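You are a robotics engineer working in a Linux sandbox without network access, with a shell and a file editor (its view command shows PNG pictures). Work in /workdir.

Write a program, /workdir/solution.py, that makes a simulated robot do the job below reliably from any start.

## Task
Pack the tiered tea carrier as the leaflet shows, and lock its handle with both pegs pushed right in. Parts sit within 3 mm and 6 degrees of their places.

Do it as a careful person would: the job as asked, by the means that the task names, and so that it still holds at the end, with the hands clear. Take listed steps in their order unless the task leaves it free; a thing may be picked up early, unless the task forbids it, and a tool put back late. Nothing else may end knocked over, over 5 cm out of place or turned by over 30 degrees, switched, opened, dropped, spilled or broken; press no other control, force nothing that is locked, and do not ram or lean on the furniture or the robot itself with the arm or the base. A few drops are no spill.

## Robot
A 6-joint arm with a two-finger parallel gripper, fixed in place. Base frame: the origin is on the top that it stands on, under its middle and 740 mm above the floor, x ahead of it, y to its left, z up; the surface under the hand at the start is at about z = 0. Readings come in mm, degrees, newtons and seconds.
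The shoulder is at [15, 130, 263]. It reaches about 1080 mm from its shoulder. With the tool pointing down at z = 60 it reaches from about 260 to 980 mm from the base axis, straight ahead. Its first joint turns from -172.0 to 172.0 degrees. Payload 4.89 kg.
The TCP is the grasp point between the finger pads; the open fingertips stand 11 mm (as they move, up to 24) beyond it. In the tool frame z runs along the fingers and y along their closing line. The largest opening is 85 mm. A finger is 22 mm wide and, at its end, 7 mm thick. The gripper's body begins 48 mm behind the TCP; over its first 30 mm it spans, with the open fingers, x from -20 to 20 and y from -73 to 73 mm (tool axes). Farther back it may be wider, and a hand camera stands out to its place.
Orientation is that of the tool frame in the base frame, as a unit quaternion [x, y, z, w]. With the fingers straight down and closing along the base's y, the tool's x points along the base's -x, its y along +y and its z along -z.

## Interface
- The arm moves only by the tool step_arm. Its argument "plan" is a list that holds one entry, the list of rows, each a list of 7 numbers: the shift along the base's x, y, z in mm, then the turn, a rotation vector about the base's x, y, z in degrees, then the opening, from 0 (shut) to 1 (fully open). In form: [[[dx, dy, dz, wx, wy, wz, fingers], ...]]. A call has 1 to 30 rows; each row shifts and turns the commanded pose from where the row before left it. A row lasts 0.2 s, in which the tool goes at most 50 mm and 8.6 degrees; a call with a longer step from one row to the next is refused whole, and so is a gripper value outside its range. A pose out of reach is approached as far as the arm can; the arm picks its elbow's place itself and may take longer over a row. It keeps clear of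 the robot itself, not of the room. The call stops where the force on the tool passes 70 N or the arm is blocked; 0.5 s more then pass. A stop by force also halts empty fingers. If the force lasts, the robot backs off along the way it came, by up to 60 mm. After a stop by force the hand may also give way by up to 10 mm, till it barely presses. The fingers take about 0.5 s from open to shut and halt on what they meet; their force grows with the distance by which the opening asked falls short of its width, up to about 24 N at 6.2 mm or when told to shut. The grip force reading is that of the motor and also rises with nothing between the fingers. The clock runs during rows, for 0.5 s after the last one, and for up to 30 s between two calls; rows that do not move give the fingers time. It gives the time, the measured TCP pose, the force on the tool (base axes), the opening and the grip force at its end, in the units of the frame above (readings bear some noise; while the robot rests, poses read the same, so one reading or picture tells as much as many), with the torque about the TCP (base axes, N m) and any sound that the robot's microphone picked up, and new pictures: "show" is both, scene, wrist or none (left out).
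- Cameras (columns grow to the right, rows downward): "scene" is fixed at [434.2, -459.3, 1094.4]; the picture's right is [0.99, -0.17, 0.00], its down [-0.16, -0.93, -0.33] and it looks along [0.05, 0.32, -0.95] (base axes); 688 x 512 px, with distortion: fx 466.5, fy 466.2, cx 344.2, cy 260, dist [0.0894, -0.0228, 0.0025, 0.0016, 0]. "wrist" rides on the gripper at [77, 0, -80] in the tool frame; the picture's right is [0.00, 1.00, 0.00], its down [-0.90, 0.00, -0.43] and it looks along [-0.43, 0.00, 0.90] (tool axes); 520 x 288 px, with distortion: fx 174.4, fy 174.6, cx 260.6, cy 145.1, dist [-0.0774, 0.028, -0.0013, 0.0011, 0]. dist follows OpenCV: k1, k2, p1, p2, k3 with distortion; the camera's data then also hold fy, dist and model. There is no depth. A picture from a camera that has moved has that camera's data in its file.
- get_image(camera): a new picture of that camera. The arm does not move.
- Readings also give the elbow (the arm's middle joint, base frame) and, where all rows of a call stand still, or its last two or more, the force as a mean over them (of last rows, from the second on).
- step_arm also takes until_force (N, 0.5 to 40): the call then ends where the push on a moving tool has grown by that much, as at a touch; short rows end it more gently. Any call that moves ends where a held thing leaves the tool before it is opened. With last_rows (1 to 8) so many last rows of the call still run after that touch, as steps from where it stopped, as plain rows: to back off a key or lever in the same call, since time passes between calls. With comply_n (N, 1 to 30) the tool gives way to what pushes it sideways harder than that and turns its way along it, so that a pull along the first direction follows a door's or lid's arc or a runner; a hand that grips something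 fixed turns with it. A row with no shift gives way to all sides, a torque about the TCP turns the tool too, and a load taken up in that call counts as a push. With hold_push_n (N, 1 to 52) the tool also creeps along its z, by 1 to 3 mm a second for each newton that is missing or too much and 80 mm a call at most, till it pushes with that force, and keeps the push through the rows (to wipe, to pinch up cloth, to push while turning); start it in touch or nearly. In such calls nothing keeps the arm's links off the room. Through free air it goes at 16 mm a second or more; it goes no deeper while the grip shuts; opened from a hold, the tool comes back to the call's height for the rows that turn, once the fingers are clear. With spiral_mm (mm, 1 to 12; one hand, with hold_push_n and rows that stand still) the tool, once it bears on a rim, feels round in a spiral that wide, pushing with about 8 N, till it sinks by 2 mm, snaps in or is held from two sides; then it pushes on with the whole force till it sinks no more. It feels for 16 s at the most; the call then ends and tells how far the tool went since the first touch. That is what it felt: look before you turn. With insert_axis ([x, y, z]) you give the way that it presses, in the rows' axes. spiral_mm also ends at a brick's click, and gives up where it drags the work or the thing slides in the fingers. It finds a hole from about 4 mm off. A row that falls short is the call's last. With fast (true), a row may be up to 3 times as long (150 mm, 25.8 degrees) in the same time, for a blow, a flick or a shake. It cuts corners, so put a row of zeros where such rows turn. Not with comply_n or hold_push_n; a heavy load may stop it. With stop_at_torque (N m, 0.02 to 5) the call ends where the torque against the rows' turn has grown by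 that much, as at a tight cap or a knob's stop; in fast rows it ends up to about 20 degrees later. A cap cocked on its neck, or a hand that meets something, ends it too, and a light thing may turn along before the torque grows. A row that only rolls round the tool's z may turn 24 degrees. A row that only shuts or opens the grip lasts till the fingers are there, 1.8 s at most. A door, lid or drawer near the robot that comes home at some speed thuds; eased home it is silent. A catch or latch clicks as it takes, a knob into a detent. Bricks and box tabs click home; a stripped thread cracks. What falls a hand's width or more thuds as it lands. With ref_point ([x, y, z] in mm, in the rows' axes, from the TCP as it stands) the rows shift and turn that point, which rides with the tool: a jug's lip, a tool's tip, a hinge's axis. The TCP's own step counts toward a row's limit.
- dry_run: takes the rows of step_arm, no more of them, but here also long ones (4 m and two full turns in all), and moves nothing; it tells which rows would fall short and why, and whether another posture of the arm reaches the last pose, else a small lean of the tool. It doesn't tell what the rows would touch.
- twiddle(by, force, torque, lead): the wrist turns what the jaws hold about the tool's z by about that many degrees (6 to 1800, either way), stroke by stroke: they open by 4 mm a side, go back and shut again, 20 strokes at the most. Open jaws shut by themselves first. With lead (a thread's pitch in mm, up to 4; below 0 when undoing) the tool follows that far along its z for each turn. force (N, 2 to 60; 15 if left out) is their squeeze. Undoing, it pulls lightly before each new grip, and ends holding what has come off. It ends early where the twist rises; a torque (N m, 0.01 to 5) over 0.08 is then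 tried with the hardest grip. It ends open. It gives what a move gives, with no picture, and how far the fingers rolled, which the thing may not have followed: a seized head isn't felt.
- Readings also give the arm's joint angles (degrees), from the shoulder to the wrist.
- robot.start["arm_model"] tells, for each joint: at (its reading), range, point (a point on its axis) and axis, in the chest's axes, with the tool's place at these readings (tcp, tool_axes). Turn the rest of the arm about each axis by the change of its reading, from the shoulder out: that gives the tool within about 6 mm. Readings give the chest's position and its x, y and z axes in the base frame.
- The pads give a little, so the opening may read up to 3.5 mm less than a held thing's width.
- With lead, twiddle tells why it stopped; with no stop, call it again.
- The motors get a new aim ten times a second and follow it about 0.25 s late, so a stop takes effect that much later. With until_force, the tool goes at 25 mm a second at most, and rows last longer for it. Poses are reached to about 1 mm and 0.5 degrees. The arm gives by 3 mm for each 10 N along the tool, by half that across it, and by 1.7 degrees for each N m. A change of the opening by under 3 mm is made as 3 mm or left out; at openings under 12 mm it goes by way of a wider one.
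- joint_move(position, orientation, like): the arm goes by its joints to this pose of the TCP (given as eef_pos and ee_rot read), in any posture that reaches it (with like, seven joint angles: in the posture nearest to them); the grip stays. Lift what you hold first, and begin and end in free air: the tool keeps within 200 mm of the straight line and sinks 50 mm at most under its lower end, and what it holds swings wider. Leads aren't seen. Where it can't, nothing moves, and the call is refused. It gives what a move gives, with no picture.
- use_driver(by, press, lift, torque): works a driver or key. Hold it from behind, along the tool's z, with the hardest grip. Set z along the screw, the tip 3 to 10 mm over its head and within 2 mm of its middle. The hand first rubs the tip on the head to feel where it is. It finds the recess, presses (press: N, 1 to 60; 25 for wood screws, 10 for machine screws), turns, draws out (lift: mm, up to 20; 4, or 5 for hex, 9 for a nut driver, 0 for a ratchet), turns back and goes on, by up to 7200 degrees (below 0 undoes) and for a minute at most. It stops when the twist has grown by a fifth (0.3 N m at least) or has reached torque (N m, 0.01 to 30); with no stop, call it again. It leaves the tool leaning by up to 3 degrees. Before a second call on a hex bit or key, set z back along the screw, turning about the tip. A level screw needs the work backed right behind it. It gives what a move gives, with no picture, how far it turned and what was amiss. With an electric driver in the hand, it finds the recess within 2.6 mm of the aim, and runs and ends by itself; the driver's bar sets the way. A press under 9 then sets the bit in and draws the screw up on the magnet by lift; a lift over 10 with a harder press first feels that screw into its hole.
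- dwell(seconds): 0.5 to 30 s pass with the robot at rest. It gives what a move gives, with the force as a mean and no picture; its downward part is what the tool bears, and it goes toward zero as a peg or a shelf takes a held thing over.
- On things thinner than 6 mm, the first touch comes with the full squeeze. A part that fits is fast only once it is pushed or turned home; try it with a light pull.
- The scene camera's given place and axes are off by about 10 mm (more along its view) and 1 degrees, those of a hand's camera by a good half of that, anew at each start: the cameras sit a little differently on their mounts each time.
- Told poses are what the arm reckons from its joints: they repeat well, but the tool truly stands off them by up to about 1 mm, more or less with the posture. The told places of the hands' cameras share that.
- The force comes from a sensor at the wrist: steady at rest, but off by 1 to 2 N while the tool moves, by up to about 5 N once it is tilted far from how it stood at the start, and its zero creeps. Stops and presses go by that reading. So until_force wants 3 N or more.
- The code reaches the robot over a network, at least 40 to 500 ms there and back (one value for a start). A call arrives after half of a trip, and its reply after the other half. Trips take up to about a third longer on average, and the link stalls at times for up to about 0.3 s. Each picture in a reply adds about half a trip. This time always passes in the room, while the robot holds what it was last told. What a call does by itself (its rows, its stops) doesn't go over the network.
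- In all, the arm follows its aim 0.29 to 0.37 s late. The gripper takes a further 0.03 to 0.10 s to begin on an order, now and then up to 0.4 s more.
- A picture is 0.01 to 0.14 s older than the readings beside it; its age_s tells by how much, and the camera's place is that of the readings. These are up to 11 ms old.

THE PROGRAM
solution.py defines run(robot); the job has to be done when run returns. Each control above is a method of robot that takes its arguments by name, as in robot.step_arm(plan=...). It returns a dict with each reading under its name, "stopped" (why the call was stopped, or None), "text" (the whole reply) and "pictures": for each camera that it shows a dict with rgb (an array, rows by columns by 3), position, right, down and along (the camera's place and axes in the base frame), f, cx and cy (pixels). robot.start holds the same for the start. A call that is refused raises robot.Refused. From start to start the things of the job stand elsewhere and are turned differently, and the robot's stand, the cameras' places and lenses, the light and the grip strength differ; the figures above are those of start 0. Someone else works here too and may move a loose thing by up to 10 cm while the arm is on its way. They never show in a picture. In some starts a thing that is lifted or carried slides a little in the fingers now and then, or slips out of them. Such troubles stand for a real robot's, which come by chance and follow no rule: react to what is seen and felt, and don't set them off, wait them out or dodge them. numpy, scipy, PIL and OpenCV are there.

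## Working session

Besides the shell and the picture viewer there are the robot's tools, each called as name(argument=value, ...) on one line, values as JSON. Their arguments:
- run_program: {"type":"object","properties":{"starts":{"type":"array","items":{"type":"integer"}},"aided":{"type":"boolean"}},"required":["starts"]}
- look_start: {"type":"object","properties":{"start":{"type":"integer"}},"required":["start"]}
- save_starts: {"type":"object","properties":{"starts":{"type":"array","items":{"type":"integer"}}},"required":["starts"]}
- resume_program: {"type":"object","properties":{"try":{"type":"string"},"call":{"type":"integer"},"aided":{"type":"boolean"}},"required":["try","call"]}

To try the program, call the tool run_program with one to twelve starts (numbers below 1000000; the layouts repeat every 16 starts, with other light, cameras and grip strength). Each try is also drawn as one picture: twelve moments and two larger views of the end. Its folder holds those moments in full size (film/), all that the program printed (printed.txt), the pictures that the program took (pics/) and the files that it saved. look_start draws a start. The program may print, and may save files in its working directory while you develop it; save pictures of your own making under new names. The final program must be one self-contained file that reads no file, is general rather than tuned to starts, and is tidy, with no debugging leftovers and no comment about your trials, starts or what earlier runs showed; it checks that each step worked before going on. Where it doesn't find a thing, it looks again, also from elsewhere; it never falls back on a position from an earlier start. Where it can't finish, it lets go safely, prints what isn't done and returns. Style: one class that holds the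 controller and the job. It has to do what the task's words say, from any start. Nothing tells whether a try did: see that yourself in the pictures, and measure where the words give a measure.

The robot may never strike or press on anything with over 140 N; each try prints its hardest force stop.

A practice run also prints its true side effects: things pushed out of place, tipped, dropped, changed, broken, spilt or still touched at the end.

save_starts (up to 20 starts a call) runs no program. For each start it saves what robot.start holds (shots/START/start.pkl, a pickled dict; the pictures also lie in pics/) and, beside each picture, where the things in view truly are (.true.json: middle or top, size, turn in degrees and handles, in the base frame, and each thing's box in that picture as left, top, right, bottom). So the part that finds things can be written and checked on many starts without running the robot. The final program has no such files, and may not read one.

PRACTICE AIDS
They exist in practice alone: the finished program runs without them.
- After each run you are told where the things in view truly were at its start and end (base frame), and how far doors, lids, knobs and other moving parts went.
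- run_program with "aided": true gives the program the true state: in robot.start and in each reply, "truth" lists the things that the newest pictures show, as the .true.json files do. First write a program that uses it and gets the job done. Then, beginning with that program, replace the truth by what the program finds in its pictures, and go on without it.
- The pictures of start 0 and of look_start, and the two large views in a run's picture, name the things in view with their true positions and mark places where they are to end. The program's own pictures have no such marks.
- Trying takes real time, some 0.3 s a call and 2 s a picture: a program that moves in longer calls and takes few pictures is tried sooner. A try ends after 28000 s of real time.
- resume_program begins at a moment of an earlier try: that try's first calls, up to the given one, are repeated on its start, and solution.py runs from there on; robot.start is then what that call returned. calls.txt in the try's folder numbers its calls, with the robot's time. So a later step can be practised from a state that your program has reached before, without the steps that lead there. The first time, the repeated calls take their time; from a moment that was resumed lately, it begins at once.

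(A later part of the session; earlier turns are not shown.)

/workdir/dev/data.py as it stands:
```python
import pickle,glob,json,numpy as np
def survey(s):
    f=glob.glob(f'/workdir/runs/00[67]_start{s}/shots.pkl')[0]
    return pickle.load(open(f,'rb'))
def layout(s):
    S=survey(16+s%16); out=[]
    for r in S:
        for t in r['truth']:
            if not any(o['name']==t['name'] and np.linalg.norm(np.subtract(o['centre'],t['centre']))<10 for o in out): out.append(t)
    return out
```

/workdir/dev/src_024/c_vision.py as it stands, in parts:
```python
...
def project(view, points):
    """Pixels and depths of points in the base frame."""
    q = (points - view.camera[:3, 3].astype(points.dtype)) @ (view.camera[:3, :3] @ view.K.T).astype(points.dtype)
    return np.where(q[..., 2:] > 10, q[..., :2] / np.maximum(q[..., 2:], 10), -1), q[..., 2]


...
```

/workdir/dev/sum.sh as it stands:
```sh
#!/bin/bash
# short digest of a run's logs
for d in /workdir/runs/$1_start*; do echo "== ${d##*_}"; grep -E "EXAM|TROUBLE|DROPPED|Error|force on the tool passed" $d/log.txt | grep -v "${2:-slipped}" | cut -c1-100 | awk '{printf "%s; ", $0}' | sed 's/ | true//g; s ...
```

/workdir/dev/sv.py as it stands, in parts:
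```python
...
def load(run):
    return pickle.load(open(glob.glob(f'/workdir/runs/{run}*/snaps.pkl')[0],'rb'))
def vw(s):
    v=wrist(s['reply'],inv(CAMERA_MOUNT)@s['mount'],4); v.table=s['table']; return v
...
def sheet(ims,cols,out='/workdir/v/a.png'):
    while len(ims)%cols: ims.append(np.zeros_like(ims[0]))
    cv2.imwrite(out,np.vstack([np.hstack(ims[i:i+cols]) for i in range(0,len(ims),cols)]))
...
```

run_program(starts=[44,45,46,47,48,51,53,55,58,59,60,61])

```text
start 44: the program ran to its end; ended at 690 s after 236 calls; force stops 0; side effects: none; picture: runs/026_start44/film.png
truly, at the start (base frame, mm): carrier frame middle [428.0, -41.0, 84.0], turned -26.0 degrees; caddy tier middle [473.0, 290.0, 26.0], turned -118.0 degrees; green tea caddy middle [129.0, 190.0, 17.0], turned -134.0 degrees; yellow tea caddy middle [262.0, 321.0, 17.0], turned 43.0 degrees; cup tier middle [256.0, 94.0, 26.0], turned -32.0 degrees; tasting cup middle [636.0, -320.0, 17.0], turned 27.0 degrees; tasting cup middle [791.0, -181.0, 17.0], turned -87.0 degrees; tasting cup middle [802.0, -339.0, 17.0], turned -3.0 degrees; carrier lid middle [647.0, -101.0, 16.0], turned 49.0 degrees; carrier handle middle [298.0, -189.0, 26.0], turned -14.0 degrees; locking peg middle [422.0, -270.0, 10.0], turned 56.0 degrees; locking peg middle [698.0, -238.0, 10.0], turned 156.0 degrees
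truly, at the end (base frame, mm): carrier frame middle [429.0, -42.0, 84.0], turned -27.0 degrees; caddy tier middle [429.0, -41.0, 39.0], turned 153.0 degrees; cup tier middle [428.0, -41.0, 85.0], turned -27.0 degrees; carrier lid middle [428.0, -41.0, 121.0], turned -27.0 degrees; carrier handle middle [429.0, -42.0, 165.0], turned -27.0 degrees; locking peg middle [508.0, -81.0, 161.0], turned -27.0 degrees; locking peg middle [350.0, -2.0, 161.0], turned 153.0 degrees

start 45: the program ran to its end; ended at 2893 s after 1096 calls; force stops 0; side effects: none; picture: runs/026_start45/film.png
truly, at the start (base frame, mm): carrier frame middle [467.0, -342.0, 84.0], turned -95.0 degrees; caddy tier middle [656.0, -527.0, 26.0], turned -60.0 degrees; green tea caddy middle [821.0, -413.0, 17.0], turned 68.0 degrees; yellow tea caddy middle [940.0, -292.0, 17.0], turned 61.0 degrees; cup tier middle [743.0, -191.0, 26.0], turned -171.0 degrees; tasting cup middle [350.0, -196.0, 17.0], turned 61.0 degrees; tasting cup middle [249.0, -384.0, 17.0], turned -86.0 degrees; carrier lid middle [293.0, -59.0, 16.0], turned 179.0 degrees; carrier handle middle [509.0, -132.0, 26.0], turned 24.0 degrees; locking peg middle [359.0, -332.0, 10.0], turned 106.0 degrees; locking peg middle [269.0, -325.0, 10.0], turned 77.0 degrees
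truly, at the end (base frame, mm): carrier frame middle [467.0, -342.0, 84.0], turned -95.0 degrees; caddy tier middle [468.0, -342.0, 39.0], turned -95.0 degrees; cup tier middle [468.0, -342.0, 85.0], turned 86.0 degrees; carrier lid middle [468.0, -342.0, 121.0], turned -95.0 degrees; carrier handle middle [484.0, -62.0, 15.0], turned 21.0 degrees; locking peg middle [359.0, -332.0, 10.0], turned 106.0 degrees; locking peg middle [269.0, -325.0, 10.0], turned 77.0 degrees
Not done, because the handle can't be found. Still to be packed: handle, peg, peg.

start 46: the program ran to its end; ended at 815 s after 278 calls; force stops 0; side effects: none; picture: runs/026_start46/film.png
truly, at the start (base frame, mm): carrier frame middle [514.0, 9.0, 84.0], turned -160.0 degrees; caddy tier middle [400.0, 208.0, 26.0], turned -9.0 degrees; green tea caddy middle [241.0, -113.0, 17.0], turned -2.0 degrees; yellow tea caddy middle [228.0, 290.0, 17.0], turned 164.0 degrees; cup tier middle [231.0, 77.0, 26.0], turned -51.0 degrees; tasting cup middle [816.0, -241.0, 17.0], turned -61.0 degrees; tasting cup middle [705.0, -436.0, 17.0], turned -153.0 degrees; tasting cup middle [842.0, -436.0, 17.0], turned 40.0 degrees; carrier lid middle [660.0, -127.0, 16.0], turned -158.0 degrees; carrier handle middle [329.0, -205.0, 26.0], turned 38.0 degrees; locking peg middle [412.0, -312.0, 10.0], turned 104.0 degrees; locking peg middle [566.0, -401.0, 10.0], turned -167.0 degrees
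truly, at the end (base frame, mm): carrier frame middle [516.0, 10.0, 84.0], turned -160.0 degrees; caddy tier middle [516.0, 9.0, 39.0], turned 20.0 degrees; cup tier middle [515.0, 9.0, 85.0], turned 19.0 degrees; carrier lid middle [515.0, 10.0, 121.0], turned -161.0 degrees; carrier handle middle [516.0, 10.0, 165.0], turned -160.0 degrees; locking peg middle [433.0, -21.0, 161.0], turned -160.0 degrees; locking peg middle [599.0, 40.0, 161.0], turned 20.0 degrees; tea carrier leaflet middle [930.0, -56.0, 133.0], turned -42.0 degrees

start 47: the program ran to its end; ended at 668 s after 244 calls; force stops 0; side effects: none; picture: runs/026_start47/film.png
truly, at the start (base frame, mm): carrier frame middle [434.0, 299.0, 84.0], turned -34.0 degrees; caddy tier middle [197.0, 303.0, 26.0], turned -3.0 degrees; green tea caddy middle [0.0, 160.0, 17.0], turned -102.0 degrees; yellow tea caddy middle [163.0, 418.0, 17.0], turned 12.0 degrees; cup tier middle [202.0, 102.0, 26.0], turned -10.0 degrees; tasting cup middle [600.0, 36.0, 17.0], turned 164.0 degrees; tasting cup middle [949.0, 107.0, 17.0], turned 38.0 degrees; tasting cup middle [538.0, 443.0, 17.0], turned 176.0 degrees; carrier lid middle [737.0, 256.0, 16.0], turned -162.0 degrees; carrier handle middle [428.0, 46.0, 26.0], turned 2.0 degrees; locking peg middle [590.0, 199.0, 10.0], turned -137.0 degrees; locking peg middle [844.0, 102.0, 10.0], turned 151.0 degrees
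truly, at the end (base frame, mm): carrier frame middle [433.0, 299.0, 84.0], turned -34.0 degrees; caddy tier middle [434.0, 299.0, 39.0], turned 146.0 degrees; cup tier middle [434.0, 299.0, 85.0], turned 146.0 degrees; carrier lid middle [434.0, 299.0, 121.0], turned 146.0 degrees; carrier handle middle [433.0, 299.0, 165.0], turned -34.0 degrees; locking peg middle [506.0, 250.0, 161.0], turned -34.0 degrees; locking peg middle [359.0, 348.0, 161.0], turned 146.0 degrees; tea carrier leaflet middle [616.0, 593.0, 133.0], turned -3.0 degrees

start 48: the program ran to its end; ended at 704 s after 274 calls; force stops 0; side effects: none; picture: runs/026_start48/film.png
truly, at the start (base frame, mm): carrier frame middle [523.0, -25.0, 84.0], turned 46.0 degrees; caddy tier middle [413.0, 185.0, 26.0], turned -90.0 degrees; green tea caddy middle [337.0, -29.0, 17.0], turned -76.0 degrees; yellow tea caddy middle [260.0, 300.0, 17.0], turned 5.0 degrees; cup tier middle [218.0, 104.0, 26.0], turned -40.0 degrees; tasting cup middle [729.0, -484.0, 17.0], turned 174.0 degrees; tasting cup middle [691.0, -370.0, 17.0], turned -94.0 degrees; tasting cup middle [798.0, -224.0, 17.0], turned 94.0 degrees; carrier lid middle [719.0, -125.0, 16.0], turned 136.0 degrees; carrier handle middle [317.0, -134.0, 26.0], turned 133.0 degrees; locking peg middle [458.0, -195.0, 10.0], turned 52.0 degrees; locking peg middle [533.0, -195.0, 10.0], turned -171.0 degrees
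truly, at the end (base frame, mm): carrier frame middle [523.0, -24.0, 84.0], turned 46.0 degrees; caddy tier middle [524.0, -24.0, 39.0], turned 46.0 degrees; cup tier middle [524.0, -24.0, 85.0], turned -134.0 degrees; carrier lid middle [524.0, -24.0, 121.0], turned -134.0 degrees; carrier handle middle [524.0, -24.0, 165.0], turned 46.0 degrees; locking peg middle [462.0, -88.0, 161.0], turned -134.0 degrees; locking peg middle [585.0, 39.0, 161.0], turned 46.0 degrees; tea carrier leaflet middle [850.0, 45.0, 133.0], turned -49.0 degrees

start 51: the program ran to its end; ended at 628 s after 239 calls; force stops 0; side effects: none; picture: runs/026_start51/film.png
truly, at the start (base frame, mm): carrier frame middle [483.0, 305.0, 84.0], turned 133.0 degrees; caddy tier middle [251.0, 415.0, 26.0], turned -170.0 degrees; green tea caddy middle [-31.0, 213.0, 17.0], turned -30.0 degrees; yellow tea caddy middle [6.0, 314.0, 17.0], turned -121.0 degrees; cup tier middle [237.0, 195.0, 26.0], turned -30.0 degrees; tasting cup middle [677.0, 467.0, 17.0], turned 163.0 degrees; tasting cup middle [893.0, 194.0, 17.0], turned -128.0 degrees; tasting cup middle [686.0, 56.0, 17.0], turned 2.0 degrees; carrier lid middle [902.0, 412.0, 16.0], turned 141.0 degrees; carrier handle middle [524.0, 101.0, 26.0], turned -5.0 degrees; locking peg middle [718.0, 378.0, 10.0], turned -27.0 degrees; locking peg middle [813.0, 231.0, 10.0], turned 99.0 degrees
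truly, at the end (base frame, mm): carrier frame middle [536.0, 325.0, 84.0], turned 135.0 degrees; caddy tier middle [536.0, 325.0, 39.0], turned -45.0 degrees; cup tier middle [536.0, 325.0, 85.0], turned -45.0 degrees; carrier lid middle [536.0, 326.0, 121.0], turned -45.0 degrees; carrier handle middle [536.0, 325.0, 165.0], turned -45.0 degrees; locking peg middle [599.0, 263.0, 161.0], turned -45.0 degrees; locking peg middle [473.0, 388.0, 161.0], turned 135.0 degrees

start 53: the program ran to its end; ended at 688 s after 251 calls; force stops 0; side effects: none; picture: runs/026_start53/film.png
truly, at the start (base frame, mm): carrier frame middle [587.0, -135.0, 84.0], turned 56.0 degrees; caddy tier middle [526.0, 83.0, 26.0], turned -37.0 degrees; green tea caddy middle [398.0, 180.0, 17.0], turned 97.0 degrees; yellow tea caddy middle [317.0, 111.0, 17.0], turned -75.0 degrees; cup tier middle [318.0, -71.0, 26.0], turned -45.0 degrees; tasting cup middle [794.0, -316.0, 17.0], turned -103.0 degrees; tasting cup middle [826.0, -514.0, 17.0], turned -115.0 degrees; tasting cup middle [941.0, -427.0, 17.0], turned -158.0 degrees; carrier lid middle [623.0, -417.0, 16.0], turned 148.0 degrees; carrier handle middle [353.0, -367.0, 26.0], turned 145.0 degrees; locking peg middle [516.0, -289.0, 10.0], turned 34.0 degrees; locking peg middle [672.0, -300.0, 10.0], turned 138.0 degrees
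truly, at the end (base frame, mm): carrier frame middle [587.0, -135.0, 84.0], turned 57.0 degrees; caddy tier middle [587.0, -135.0, 39.0], turned -124.0 degrees; cup tier middle [587.0, -135.0, 85.0], turned 56.0 degrees; carrier lid middle [587.0, -134.0, 121.0], turned -124.0 degrees; carrier handle middle [587.0, -135.0, 165.0], turned 57.0 degrees; locking peg middle [538.0, -209.0, 161.0], turned -123.0 degrees; locking peg middle [635.0, -61.0, 161.0], turned 57.0 degrees

start 55: the program ran to its end; ended at 803 s after 300 calls; force stops 0; side effects: none; picture: runs/026_start55/film.png
truly, at the start (base frame, mm): carrier frame middle [453.0, -368.0, 84.0], turned -161.0 degrees; caddy tier middle [466.0, -166.0, 26.0], turned -82.0 degrees; green tea caddy middle [2.0, -381.0, 17.0], turned 154.0 degrees; yellow tea caddy middle [325.0, -173.0, 17.0], turned 177.0 degrees; cup tier middle [212.0, -228.0, 26.0], turned -87.0 degrees; tasting cup middle [296.0, -955.0, 17.0], turned 171.0 degrees; tasting cup middle [105.0, -877.0, 17.0], turned -33.0 degrees; tasting cup middle [11.0, -676.0, 17.0], turned 92.0 degrees; carrier lid middle [318.0, -625.0, 16.0], turned -7.0 degrees; carrier handle middle [118.0, -459.0, 26.0], turned -111.0 degrees; locking peg middle [243.0, -510.0, 10.0], turned 120.0 degrees; locking peg middle [285.0, -738.0, 10.0], turned 83.0 degrees
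truly, at the end (base frame, mm): carrier frame middle [452.0, -369.0, 84.0], turned -161.0 degrees; caddy tier middle [452.0, -369.0, 39.0], turned 19.0 degrees; cup tier middle [452.0, -369.0, 85.0], turned 19.0 degrees; carrier lid middle [452.0, -369.0, 121.0], turned -161.0 degrees; carrier handle middle [452.0, -369.0, 165.0], turned 19.0 degrees; locking peg middle [368.0, -398.0, 161.0], turned -161.0 degrees; locking peg middle [535.0, -340.0, 161.0], turned 19.0 degrees

start 58: the program ran to its end; ended at 825 s after 263 calls; force stops 0; side effects: none; picture: runs/026_start58/film.png
truly, at the start (base frame, mm): carrier frame middle [657.0, 384.0, 84.0], turned 85.0 degrees; caddy tier middle [303.0, 432.0, 26.0], turned -130.0 degrees; green tea caddy middle [-6.0, 252.0, 17.0], turned -24.0 degrees; yellow tea caddy middle [33.0, 354.0, 17.0], turned 132.0 degrees; cup tier middle [206.0, 172.0, 26.0], turned -25.0 degrees; tasting cup middle [871.0, 12.0, 17.0], turned 20.0 degrees; tasting cup middle [853.0, 318.0, 17.0], turned -140.0 degrees; tasting cup middle [910.0, 200.0, 17.0], turned -65.0 degrees; carrier lid middle [671.0, 36.0, 16.0], turned -162.0 degrees; carrier handle middle [479.0, 149.0, 26.0], turned 76.0 degrees; locking peg middle [635.0, 178.0, 10.0], turned -100.0 degrees; locking peg middle [791.0, 281.0, 10.0], turned 59.0 degrees
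truly, at the end (base frame, mm): carrier frame middle [657.0, 386.0, 84.0], turned 85.0 degrees; caddy tier middle [658.0, 387.0, 39.0], turned 86.0 degrees; cup tier middle [658.0, 386.0, 85.0], turned -94.0 degrees; carrier lid middle [658.0, 386.0, 121.0], turned -95.0 degrees; carrier handle middle [658.0, 387.0, 165.0], turned -95.0 degrees; locking peg middle [650.0, 298.0, 161.0], turned -95.0 degrees; locking peg middle [665.0, 475.0, 161.0], turned 85.0 degrees; tea carrier leaflet middle [749.0, 611.0, 133.0], turned 1.0 degrees

start 59: the program ran to its end; ended at 845 s after 279 calls; force stops 0; side effects: none; picture: runs/026_start59/film.png
truly, at the start (base frame, mm): carrier frame middle [378.0, 370.0, 84.0], turned 98.0 degrees; caddy tier middle [150.0, 360.0, 26.0], turned 2.0 degrees; yellow tea caddy middle [301.0, 548.0, 17.0], turned 138.0 degrees; cup tier middle [124.0, 194.0, 26.0], turned 17.0 degrees; tasting cup middle [557.0, -19.0, 17.0], turned -173.0 degrees; tasting cup middle [871.0, 255.0, 17.0], turned 61.0 degrees; tasting cup middle [508.0, 236.0, 17.0], turned 177.0 degrees; carrier lid middle [808.0, 412.0, 16.0], turned -103.0 degrees; carrier handle middle [366.0, 101.0, 26.0], turned 126.0 degrees; locking peg middle [573.0, 265.0, 10.0], turned 178.0 degrees; locking peg middle [645.0, 353.0, 10.0], turned -30.0 degrees
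truly, at the end (base frame, mm): carrier frame middle [377.0, 372.0, 84.0], turned 98.0 degrees; caddy tier middle [378.0, 372.0, 39.0], turned 98.0 degrees; cup tier middle [378.0, 371.0, 85.0], turned -82.0 degrees; carrier lid middle [378.0, 371.0, 121.0], turned -82.0 degrees; carrier handle middle [377.0, 372.0, 165.0], turned 98.0 degrees; locking peg middle [389.0, 284.0, 161.0], turned -82.0 degrees; locking peg middle [365.0, 460.0, 161.0], turned 98.0 degrees; tea carrier leaflet middle [647.0, 638.0, 133.0], turned -1.0 degrees

start 60: the program ran to its end; ended at 623 s after 233 calls; force stops 0; side effects: none; picture: runs/026_start60/film.png
truly, at the start (base frame, mm): carrier frame middle [428.0, -41.0, 84.0], turned -26.0 degrees; caddy tier middle [473.0, 290.0, 26.0], turned -118.0 degrees; green tea caddy middle [129.0, 190.0, 17.0], turned -134.0 degrees; yellow tea caddy middle [262.0, 321.0, 17.0], turned 43.0 degrees; cup tier middle [256.0, 94.0, 26.0], turned -32.0 degrees; tasting cup middle [636.0, -320.0, 17.0], turned 27.0 degrees; tasting cup middle [791.0, -181.0, 17.0], turned -87.0 degrees; tasting cup middle [802.0, -339.0, 17.0], turned -3.0 degrees; carrier lid middle [647.0, -101.0, 16.0], turned 49.0 degrees; carrier handle middle [298.0, -189.0, 26.0], turned -14.0 degrees; locking peg middle [422.0, -270.0, 10.0], turned 56.0 degrees; locking peg middle [698.0, -238.0, 10.0], turned 156.0 degrees; tea carrier leaflet middle [851.0, 7.0, 133.0], turned -48.0 degrees
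truly, at the end (base frame, mm): carrier frame middle [428.0, -41.0, 84.0], turned -27.0 degrees; caddy tier middle [428.0, -41.0, 39.0], turned 153.0 degrees; cup tier middle [428.0, -41.0, 85.0], turned -27.0 degrees; carrier lid middle [428.0, -41.0, 121.0], turned -27.0 degrees; carrier handle middle [428.0, -42.0, 165.0], turned -27.0 degrees; locking peg middle [507.0, -81.0, 161.0], turned -27.0 degrees; locking peg middle [349.0, -1.0, 161.0], turned 153.0 degrees

start 61: the program ran to its end; ended at 693 s after 237 calls; force stops 0; side effects: none; picture: runs/026_start61/film.png
truly, at the start (base frame, mm): carrier frame middle [467.0, -342.0, 84.0], turned -95.0 degrees; caddy tier middle [656.0, -527.0, 26.0], turned -60.0 degrees; green tea caddy middle [821.0, -413.0, 17.0], turned 68.0 degrees; yellow tea caddy middle [940.0, -292.0, 17.0], turned 61.0 degrees; cup tier middle [743.0, -191.0, 26.0], turned -171.0 degrees; tasting cup middle [350.0, -196.0, 17.0], turned 61.0 degrees; tasting cup middle [249.0, -384.0, 17.0], turned -86.0 degrees; carrier lid middle [293.0, -59.0, 16.0], turned 179.0 degrees; carrier handle middle [509.0, -132.0, 26.0], turned 24.0 degrees; locking peg middle [359.0, -332.0, 10.0], turned 106.0 degrees; locking peg middle [269.0, -325.0, 10.0], turned 77.0 degrees
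truly, at the end (base frame, mm): carrier frame middle [467.0, -343.0, 84.0], turned -95.0 degrees; caddy tier middle [467.0, -343.0, 39.0], turned -94.0 degrees; cup tier middle [468.0, -344.0, 85.0], turned -94.0 degrees; carrier lid middle [467.0, -343.0, 121.0], turned -94.0 degrees; carrier handle middle [467.0, -342.0, 165.0], turned -95.0 degrees; locking peg middle [474.0, -255.0, 161.0], turned 85.0 degrees; locking peg middle [460.0, -431.0, 161.0], turned -95.0 degrees
```

```bash
cd /workdir && grep -n "GRASP handle" runs/026_start45/log.txt | head -3; awk '/GRASP handle/{f=1} f' runs/026_start45/log.txt | cut -c1-170 | head -30; dev/sum.sh 026 zzz 400
```

```text
82:[169] GRASP handle 17.7 ('(-16 468 50 -156 -0 -0)', 1) cpu 0.1 t 485.6
[169] GRASP handle 17.7 ('(-16 468 50 -156 -0 -0)', 1) cpu 0.1 t 485.6
[170]  track handle True (0.8 -0.2 -0.2) 0.49
[171]  track handle True (0.2 0.1 -0.1) 0.45
[173]  closed 17.7 (-1.5 -0.8 0.7) 0.33/145
[176]   stop: stopped in row 6: the held thing left the tool; the commanded pose is  [] (-0.1 0.1 -0.1) 0.0
[176] TROUBLE the handle slipped out of the fingers
[191]  EXAM handle 4 r0.34 tilt 11 z 4 None
[229]  EXAM handle 4 r0.38 tilt 1 z 1 None
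[243] TROUBLE there is no clear way
[248]  EXAM handle 3 r0.48 tilt 17 z 60 None
[266]  EXAM handle 4 r0.36 tilt 1 z 1 None
[279]  EXAM handle 4 r0.50 tilt 11 z 16 None
[291]  EXAM handle 4 r0.37 tilt 0 z 0 None
[291] TROUBLE the handle can't be found
[305]  EXAM handle 4 r0.36 tilt 7 z 4 None
[342]  EXAM handle 4 r0.40 tilt 3 z 5 None
[355]  EXAM handle 4 r0.39 tilt 40 z 73 None
[362]  EXAM handle 4 r0.65 tilt 7 z 199 None
[367] TROUBLE there is no clear way
[367]  EXAM handle 3 r0.44 tilt 3 z 10 None
[379]  EXAM handle 4 r0.42 tilt 11 z 109 None
[397]  EXAM handle 4 r0.36 tilt 5 z 2 None
[405]  EXAM handle 4 r0.15 tilt 4 z 8 None
[417]  EXAM handle 4 r0.49 tilt 3 z 5 None
[423] TROUBLE the handle can't be found
[437]  EXAM handle 4 r0.34 tilt 2 z 9 None
[478]  EXAM handle 4 r0.37 tilt 5 z 2 None
[492]  EXAM handle 4 r0.40 tilt 12 z 88 None
[498]  EXAM handle 4 r0.47 tilt 28 z 99 None
[511]  EXAM handle 4 r0.59 tilt 15 z 161 None
== start44

== start45
[176] ! handle slipped out of the fingers; [191] handle r0.34 tilt 11 z 4 None; [229] handle r0.38 tilt 1 z 1 None; [243] !re is no clear way; [248] handle 3 r0.48 tilt 17 z 60 None; [266] handle r0.36 tilt 1 z 1 None; [279] handle r0.50 tilt 11 z 16 None; [291] handle r0.37 tilt 0 z 0 None; [291] ! handle can't be found; [305] handle r0.36 tilt 7 z 4 None; [342] handle r0.40 tilt 3 z 5 None; [355

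== start46
[149] ! cup doesn't sit right; [190] ! handle doesn't sit right; [204] handle r0.54 tilt 0 z 139 None; [211] handle r0.54 tilt 1 z 140 None; 

== start47

== start48
[33] ! caddy tier slipped out of the fingers; [52] caddy tier r0.91 tilt 12 z 12 None; [180] ! lid slipped out of the fingers; 

== start51
[33] ! carrier has been moved; 

== start53

== start55
[190] ! peg slipped out of the fingers; [207] peg r0.72 tilt 0 z 0 None; [241] ! peg slipped out of the fingers; [257] peg r0.79 tilt 2 z 0 None; 

== start58
[134] cup r0.84 tilt 1 z 0 None; 

== start59
[51] ! green caddy slipped out of the fingers; [69] green caddy r0.90 tilt 0 z -0 None; [197] ! handle slipped out of the fingers; 

== start60

== start61
```

View /workdir/runs/026_start45/film.png

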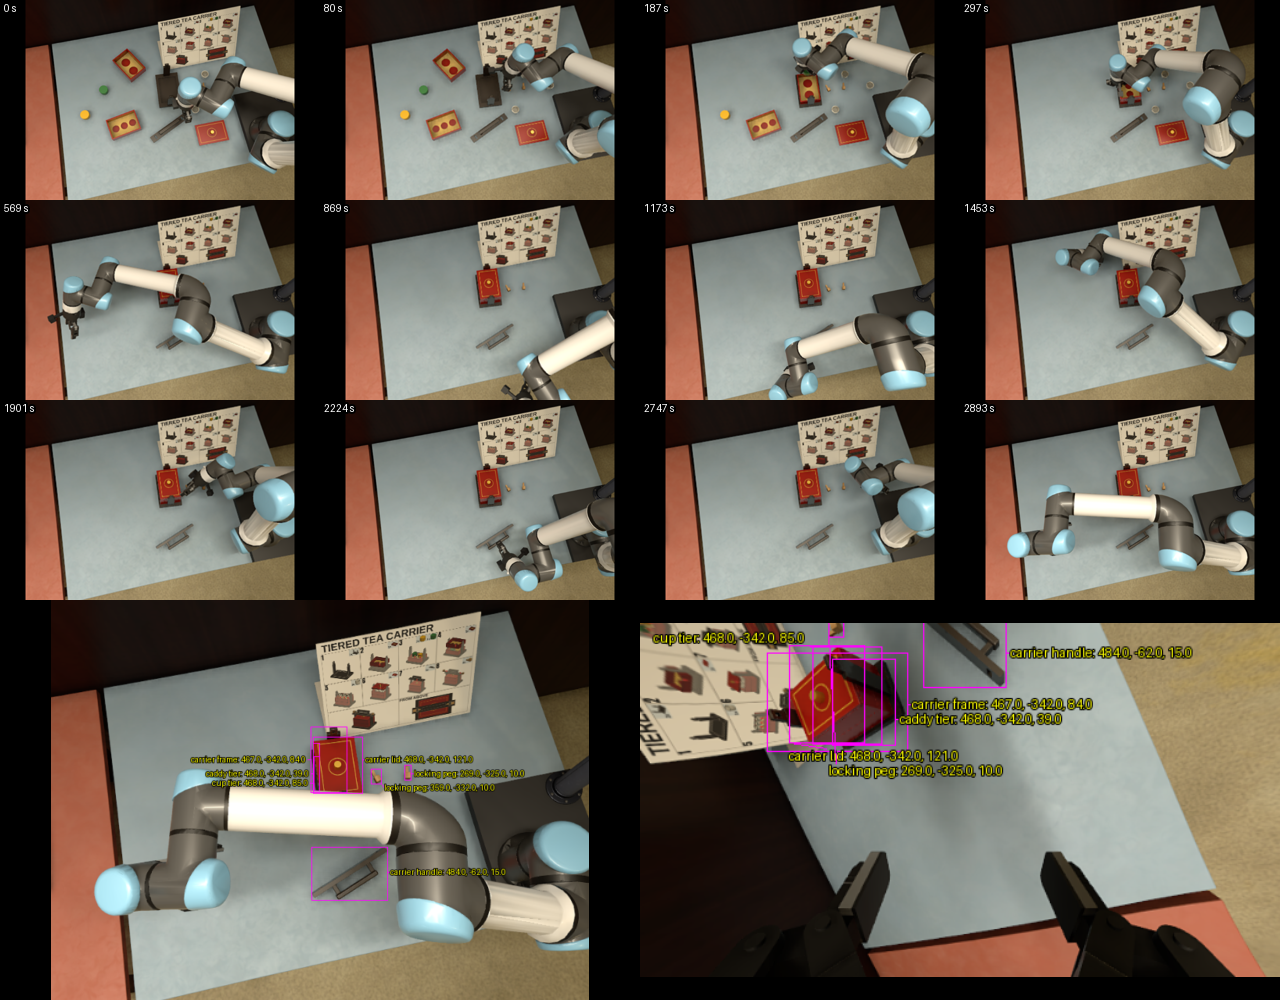

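```bash
cd /workdir && ls runs/026_start45/pics | wc -l && ls runs/026_start45/pics | sed -n 150,215p | tr '\n' ' '; cat dev/sv.py | head -40; sed -n 172,195p runs/026_start45/calls.txt | tr '\n' ';'; awk '/GRASP handle/{f=1} f' runs/026_start46/log.txt | cut -c1-150 | head -28
```

```text
994
1085_wrist.png 1087_wrist.json 1087_wrist.png 1089_wrist.json 1089_wrist.png 108_wrist.json 108_wrist.png 1091_wrist.json 1091_wrist.png 1094_wrist.json 1094_wrist.png 1096_wrist.json 1096_wrist.png 1098_wrist.json 1098_wrist.png 1100_wrist.json 1100_wrist.png 1102_wrist.json 1102_wrist.png 1106_wrist.json 1106_wrist.png 1108_wrist.json 1108_wrist.png 110_wrist.json 110_wrist.png 1110_wrist.json 1110_wrist.png 1112_wrist.json 1112_wrist.png 1114_wrist.json 1114_wrist.png 1116_wrist.json 1116_wrist.png 1119_wrist.json 1119_wrist.png 1121_wrist.json 1121_wrist.png 1123_wrist.json 1123_wrist.png 1125_wrist.json 1125_wrist.png 1127_wrist.json 1127_wrist.png 1129_wrist.json 1129_wrist.png 1131_wrist.json 1131_wrist.png 1134_wrist.json 1134_wrist.png 1137_wrist.json 1137_wrist.png 1139_wrist.json 1139_wrist.png 113_wrist.json 113_wrist.png 1141_wrist.json 1141_wrist.png 1143_wrist.json 1143_wrist.png 1145_wrist.json 1145_wrist.png 1147_wrist.json 1147_wrist.png 1150_wrist.json 1150_wrist.png 1152_wrist.json from vt import *
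import glob
def load(run):
    return pickle.load(open(glob.glob(f'/workdir/runs/{run}*/snaps.pkl')[0],'rb'))
def vw(s):
    v=wrist(s['reply'],inv(CAMERA_MOUNT)@s['mount'],4); v.table=s['table']; return v
def items(s,v):
    out=[(k,T) for k,T,seat in s['parts'] if T is not None and not (s['held'] and seat is None and k==s['held'][0])]
    return out+([(s['held'][0],v.tool@s['held'][1])] if s['held'] else [])
def sheet(ims,cols,out='/workdir/v/a.png'):
    while len(ims)%cols: ims.append(np.zeros_like(ims[0]))
    cv2.imwrite(out,np.vstack([np.hstack(ims[i:i+cols]) for i in range(0,len(ims),cols)]))
if __name__=='__main__':
    S=load(sys.argv[1]); mode=sys.argv[2]; ims=[]
    for c in map(int,sys.argv[3:]):
        s=min(S,key=lambda s:abs(s['call']-c)); v=vw(s)
        if 'z' in mode: im=draw(v,items(s,v) if 'o' in mode else [],4)[70*4:220*4,185*4:335*4]; im=cv2.resize(im,(440,440),interpolation=cv2.INTER_AREA)
        else: im=draw(v,items(s,v) if 'o' in mode else [],1.3)
        cv2.putText(im,str(s['call']),(4,16),0,0.55,(0,255,255),1); ims.append(im)
    sheet(ims,4 if 'z' in mode else 2)
172 500.2 s step_arm;173 502.2 s step_arm;174 504.4 s step_arm;175 504.6 s dry_run;176 506.4 s step_arm;177 507.8 s step_arm;178 507.9 s dry_run;179 511.0 s step_arm;180 511.2 s dry_run;181 514.5 s step_arm;182 515.6 s dry_run;183 518.6 s step_arm;184 518.9 s dry_run;185 522.4 s step_arm;186 522.8 s dry_run;187 527.8 s step_arm;188 528.2 s dry_run;189 532.6 s step_arm;190 533.0 s dry_run;191 537.2 s step_arm;192 538.4 s get_image;193 539.7 s dry_run;194 546.6 s step_arm;195 547.9 s step_arm;[174] GRASP handle 17.7 ('(-38 337 50 37 0 -0)', 1) cpu 0.1 t 535.6
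[175]  track handle True (0.6 0.2 -0.2) 0.73
[176]  track handle True (-0.0 -0.1 -0.0) 0.75
[178]  closed 17.5 (-0.2 -0.4 -0.2) 0.72/132
[182]  slid -4.5 -0.3
[182]  carrier (-0.1 0.6 -0.0)(-0.0 0.0 -0.1) True 0.81/74
[185]  carrier (0.3 0.0 -0.1)(0.0 0.0 0.0) True 0.80/75
[187]  at (-0.6 0.5 0.9) F (-0.1 -0.7 1.3) stop
[190]  carrier (-0.2 -0.3 0.0)(0.0 0.0 -0.0) True 0.88/102
[190]  SEAT handle (-0.7 0.2 2.2)(0.2 -1.2 0.0) 0.95
[190] TROUBLE the handle doesn't sit right
[192]  track handle False False False
[204]  EXAM handle 4 r0.54 tilt 0 z 139 None
[211]  EXAM handle 4 r0.54 tilt 1 z 140 None
[213] hunted handle (513 10 138 20 0)
[216]  track handle True (0.6 -1.6 -0.1) 0.62
[216]  carrier (0.2 -0.0 -0.1)(-0.0 0.0 -0.4) True 0.90/90
[216]  SEAT handle (-0.5 -0.5 0.2)(0.5 -0.8 0.3) 0.94
[217] GRASP peg 16 ('(-41 454 28 -75 -8 0)', 1) cpu 0.1 t 657.0
[219]  track peg True (0.3 0.9 0.4) 0.79
[220]  track peg True (0.1 0.2 -0.1) 0.81
[222]  closed 16.0
[226]  carrier (0.6 -0.8 0.0)(0.0 0.0 0.6) True 0.79/128
[229]  carrier (0.1 0.2 -0.1)(0.0 0.0 0.0) True 0.84/119
[230]  at (0.2 0.0 0.6) F (-1.1 -0.3 1.2) stop
[233]  at (-13.7 0.0 1.2) F (-3.5 1.0 1.0) 
[236]  carrier (-0.6 0.0 0.1)(-0.0 0.0 0.0) True 0.84/200
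[236]  PEG 12.7
```

```bash
cd /workdir/dev && export OMP_NUM_THREADS=1 OPENBLAS_NUM_THREADS=1 && cat vt.py | head -60 && cat > t44.py <<'EOF'
from sv import *
S=load('026_start45')
P=np.array([[484,-62,15.]])
c=[]
for s in S:
    if s['call']<177: continue
    v=vw(s); uv,d=project(v,P)
    if 60<uv[0,0]<460 and 30<uv[0,1]<230: c.append((d[0],s['call'],uv[0]))
c.sort(key=lambda t:t[0])
print([(round(a),b) for a,b,_ in c[:14]])
ims=[]
for d,call,uv in c[:6]:
    s=[s for s in S if s['call']==call][0]; v=vw(s)
    im=(v.rgb[...,::-1]/255).clip(0,1)**0.6*255
    z=d/174*3.0
    A=np.c_[z*np.eye(2),np.array([400,250])-z*uv]
    im=cv2.warpAffine(im,A,(800,500),flags=cv2.INTER_CUBIC).clip(0,255).astype(np.uint8)
    cv2.putText(im,str(call),(4,16),0,0.55,(0,255,255),1); ims.append(im)
sheet(ims,2)
EOF
python3 t44.py
```

```text
import sys,time,pickle
sys.path.insert(0,'/workdir/dev')
for f in ('a_geom','b_shapes','c_vision','d_arm'): exec(open(f'/workdir/src/{f}.py').read())
from data import *
NAME={'carrier frame':'frame','caddy tier':'caddy tier','cup tier':'cup tier','carrier lid':'lid','carrier handle':'handle','green tea caddy':'green caddy','yellow tea caddy':'yellow caddy','tasting cup':'cup','locking peg':'peg','tea carrier leaflet':'leaflet'}
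def truepose(t):
    T=pose(*t['centre'][:2],0,t['yaw'])
    return T@pose(yaw=180)@pose(-12.7) if 'peg' in t['name'] else T
def told(p):
    T=np.eye(4); T[:3,:3]=Rotation.from_matrix(np.stack([p['right'],p['down'],p['along']],1)).as_matrix(); T[:3,3]=p['position']; return T
def wrist(r,corr=np.eye(4),margin=9):
    p=r['pictures']['wrist']; tool=told(p)@inv(CAMERA_MOUNT); tool[:3,3]=r['eef_pos']
    v=make_view(p,tool@CAMERA_MOUNT@corr); v.tool=tool; mask_hand(v,r['opening'],margin); v.table=table_tone(v); return v
def scene(r):
    p=r['pictures']['scene']; v=make_view(p,told(p)); v.table=table_tone(v); return v
def draw(v,items,scale=2,gamma=0.7):
    im=(255*(v.rgb[...,::-1]/255.)**gamma).astype(np.uint8); im[v.valid==0,0]=120
    im=cv2.resize(im,None,fx=scale,fy=scale,interpolation=cv2.INTER_CUBIC)
    for k,T in items:
        m=match_edges(SHAPES[k],T,v,1.5)
        if m is None: continue
        for u,c in zip(project(v,carry(T,m.points))[0],m.close): cv2.circle(im,tuple((((u+.5)*scale-.5)*8).round().astype(int).tolist()),8,(255,255,0) if c else (255,0,255),-1,cv2.LINE_AA,3)
    return im
[(218, 553), (218, 826), (218, 291), (219, 305), (221, 340), (226, 478), (228, 844), (228, 830), (228, 567), (229, 285), (229, 189), (229, 681), (229, 975), (230, 547)]
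```

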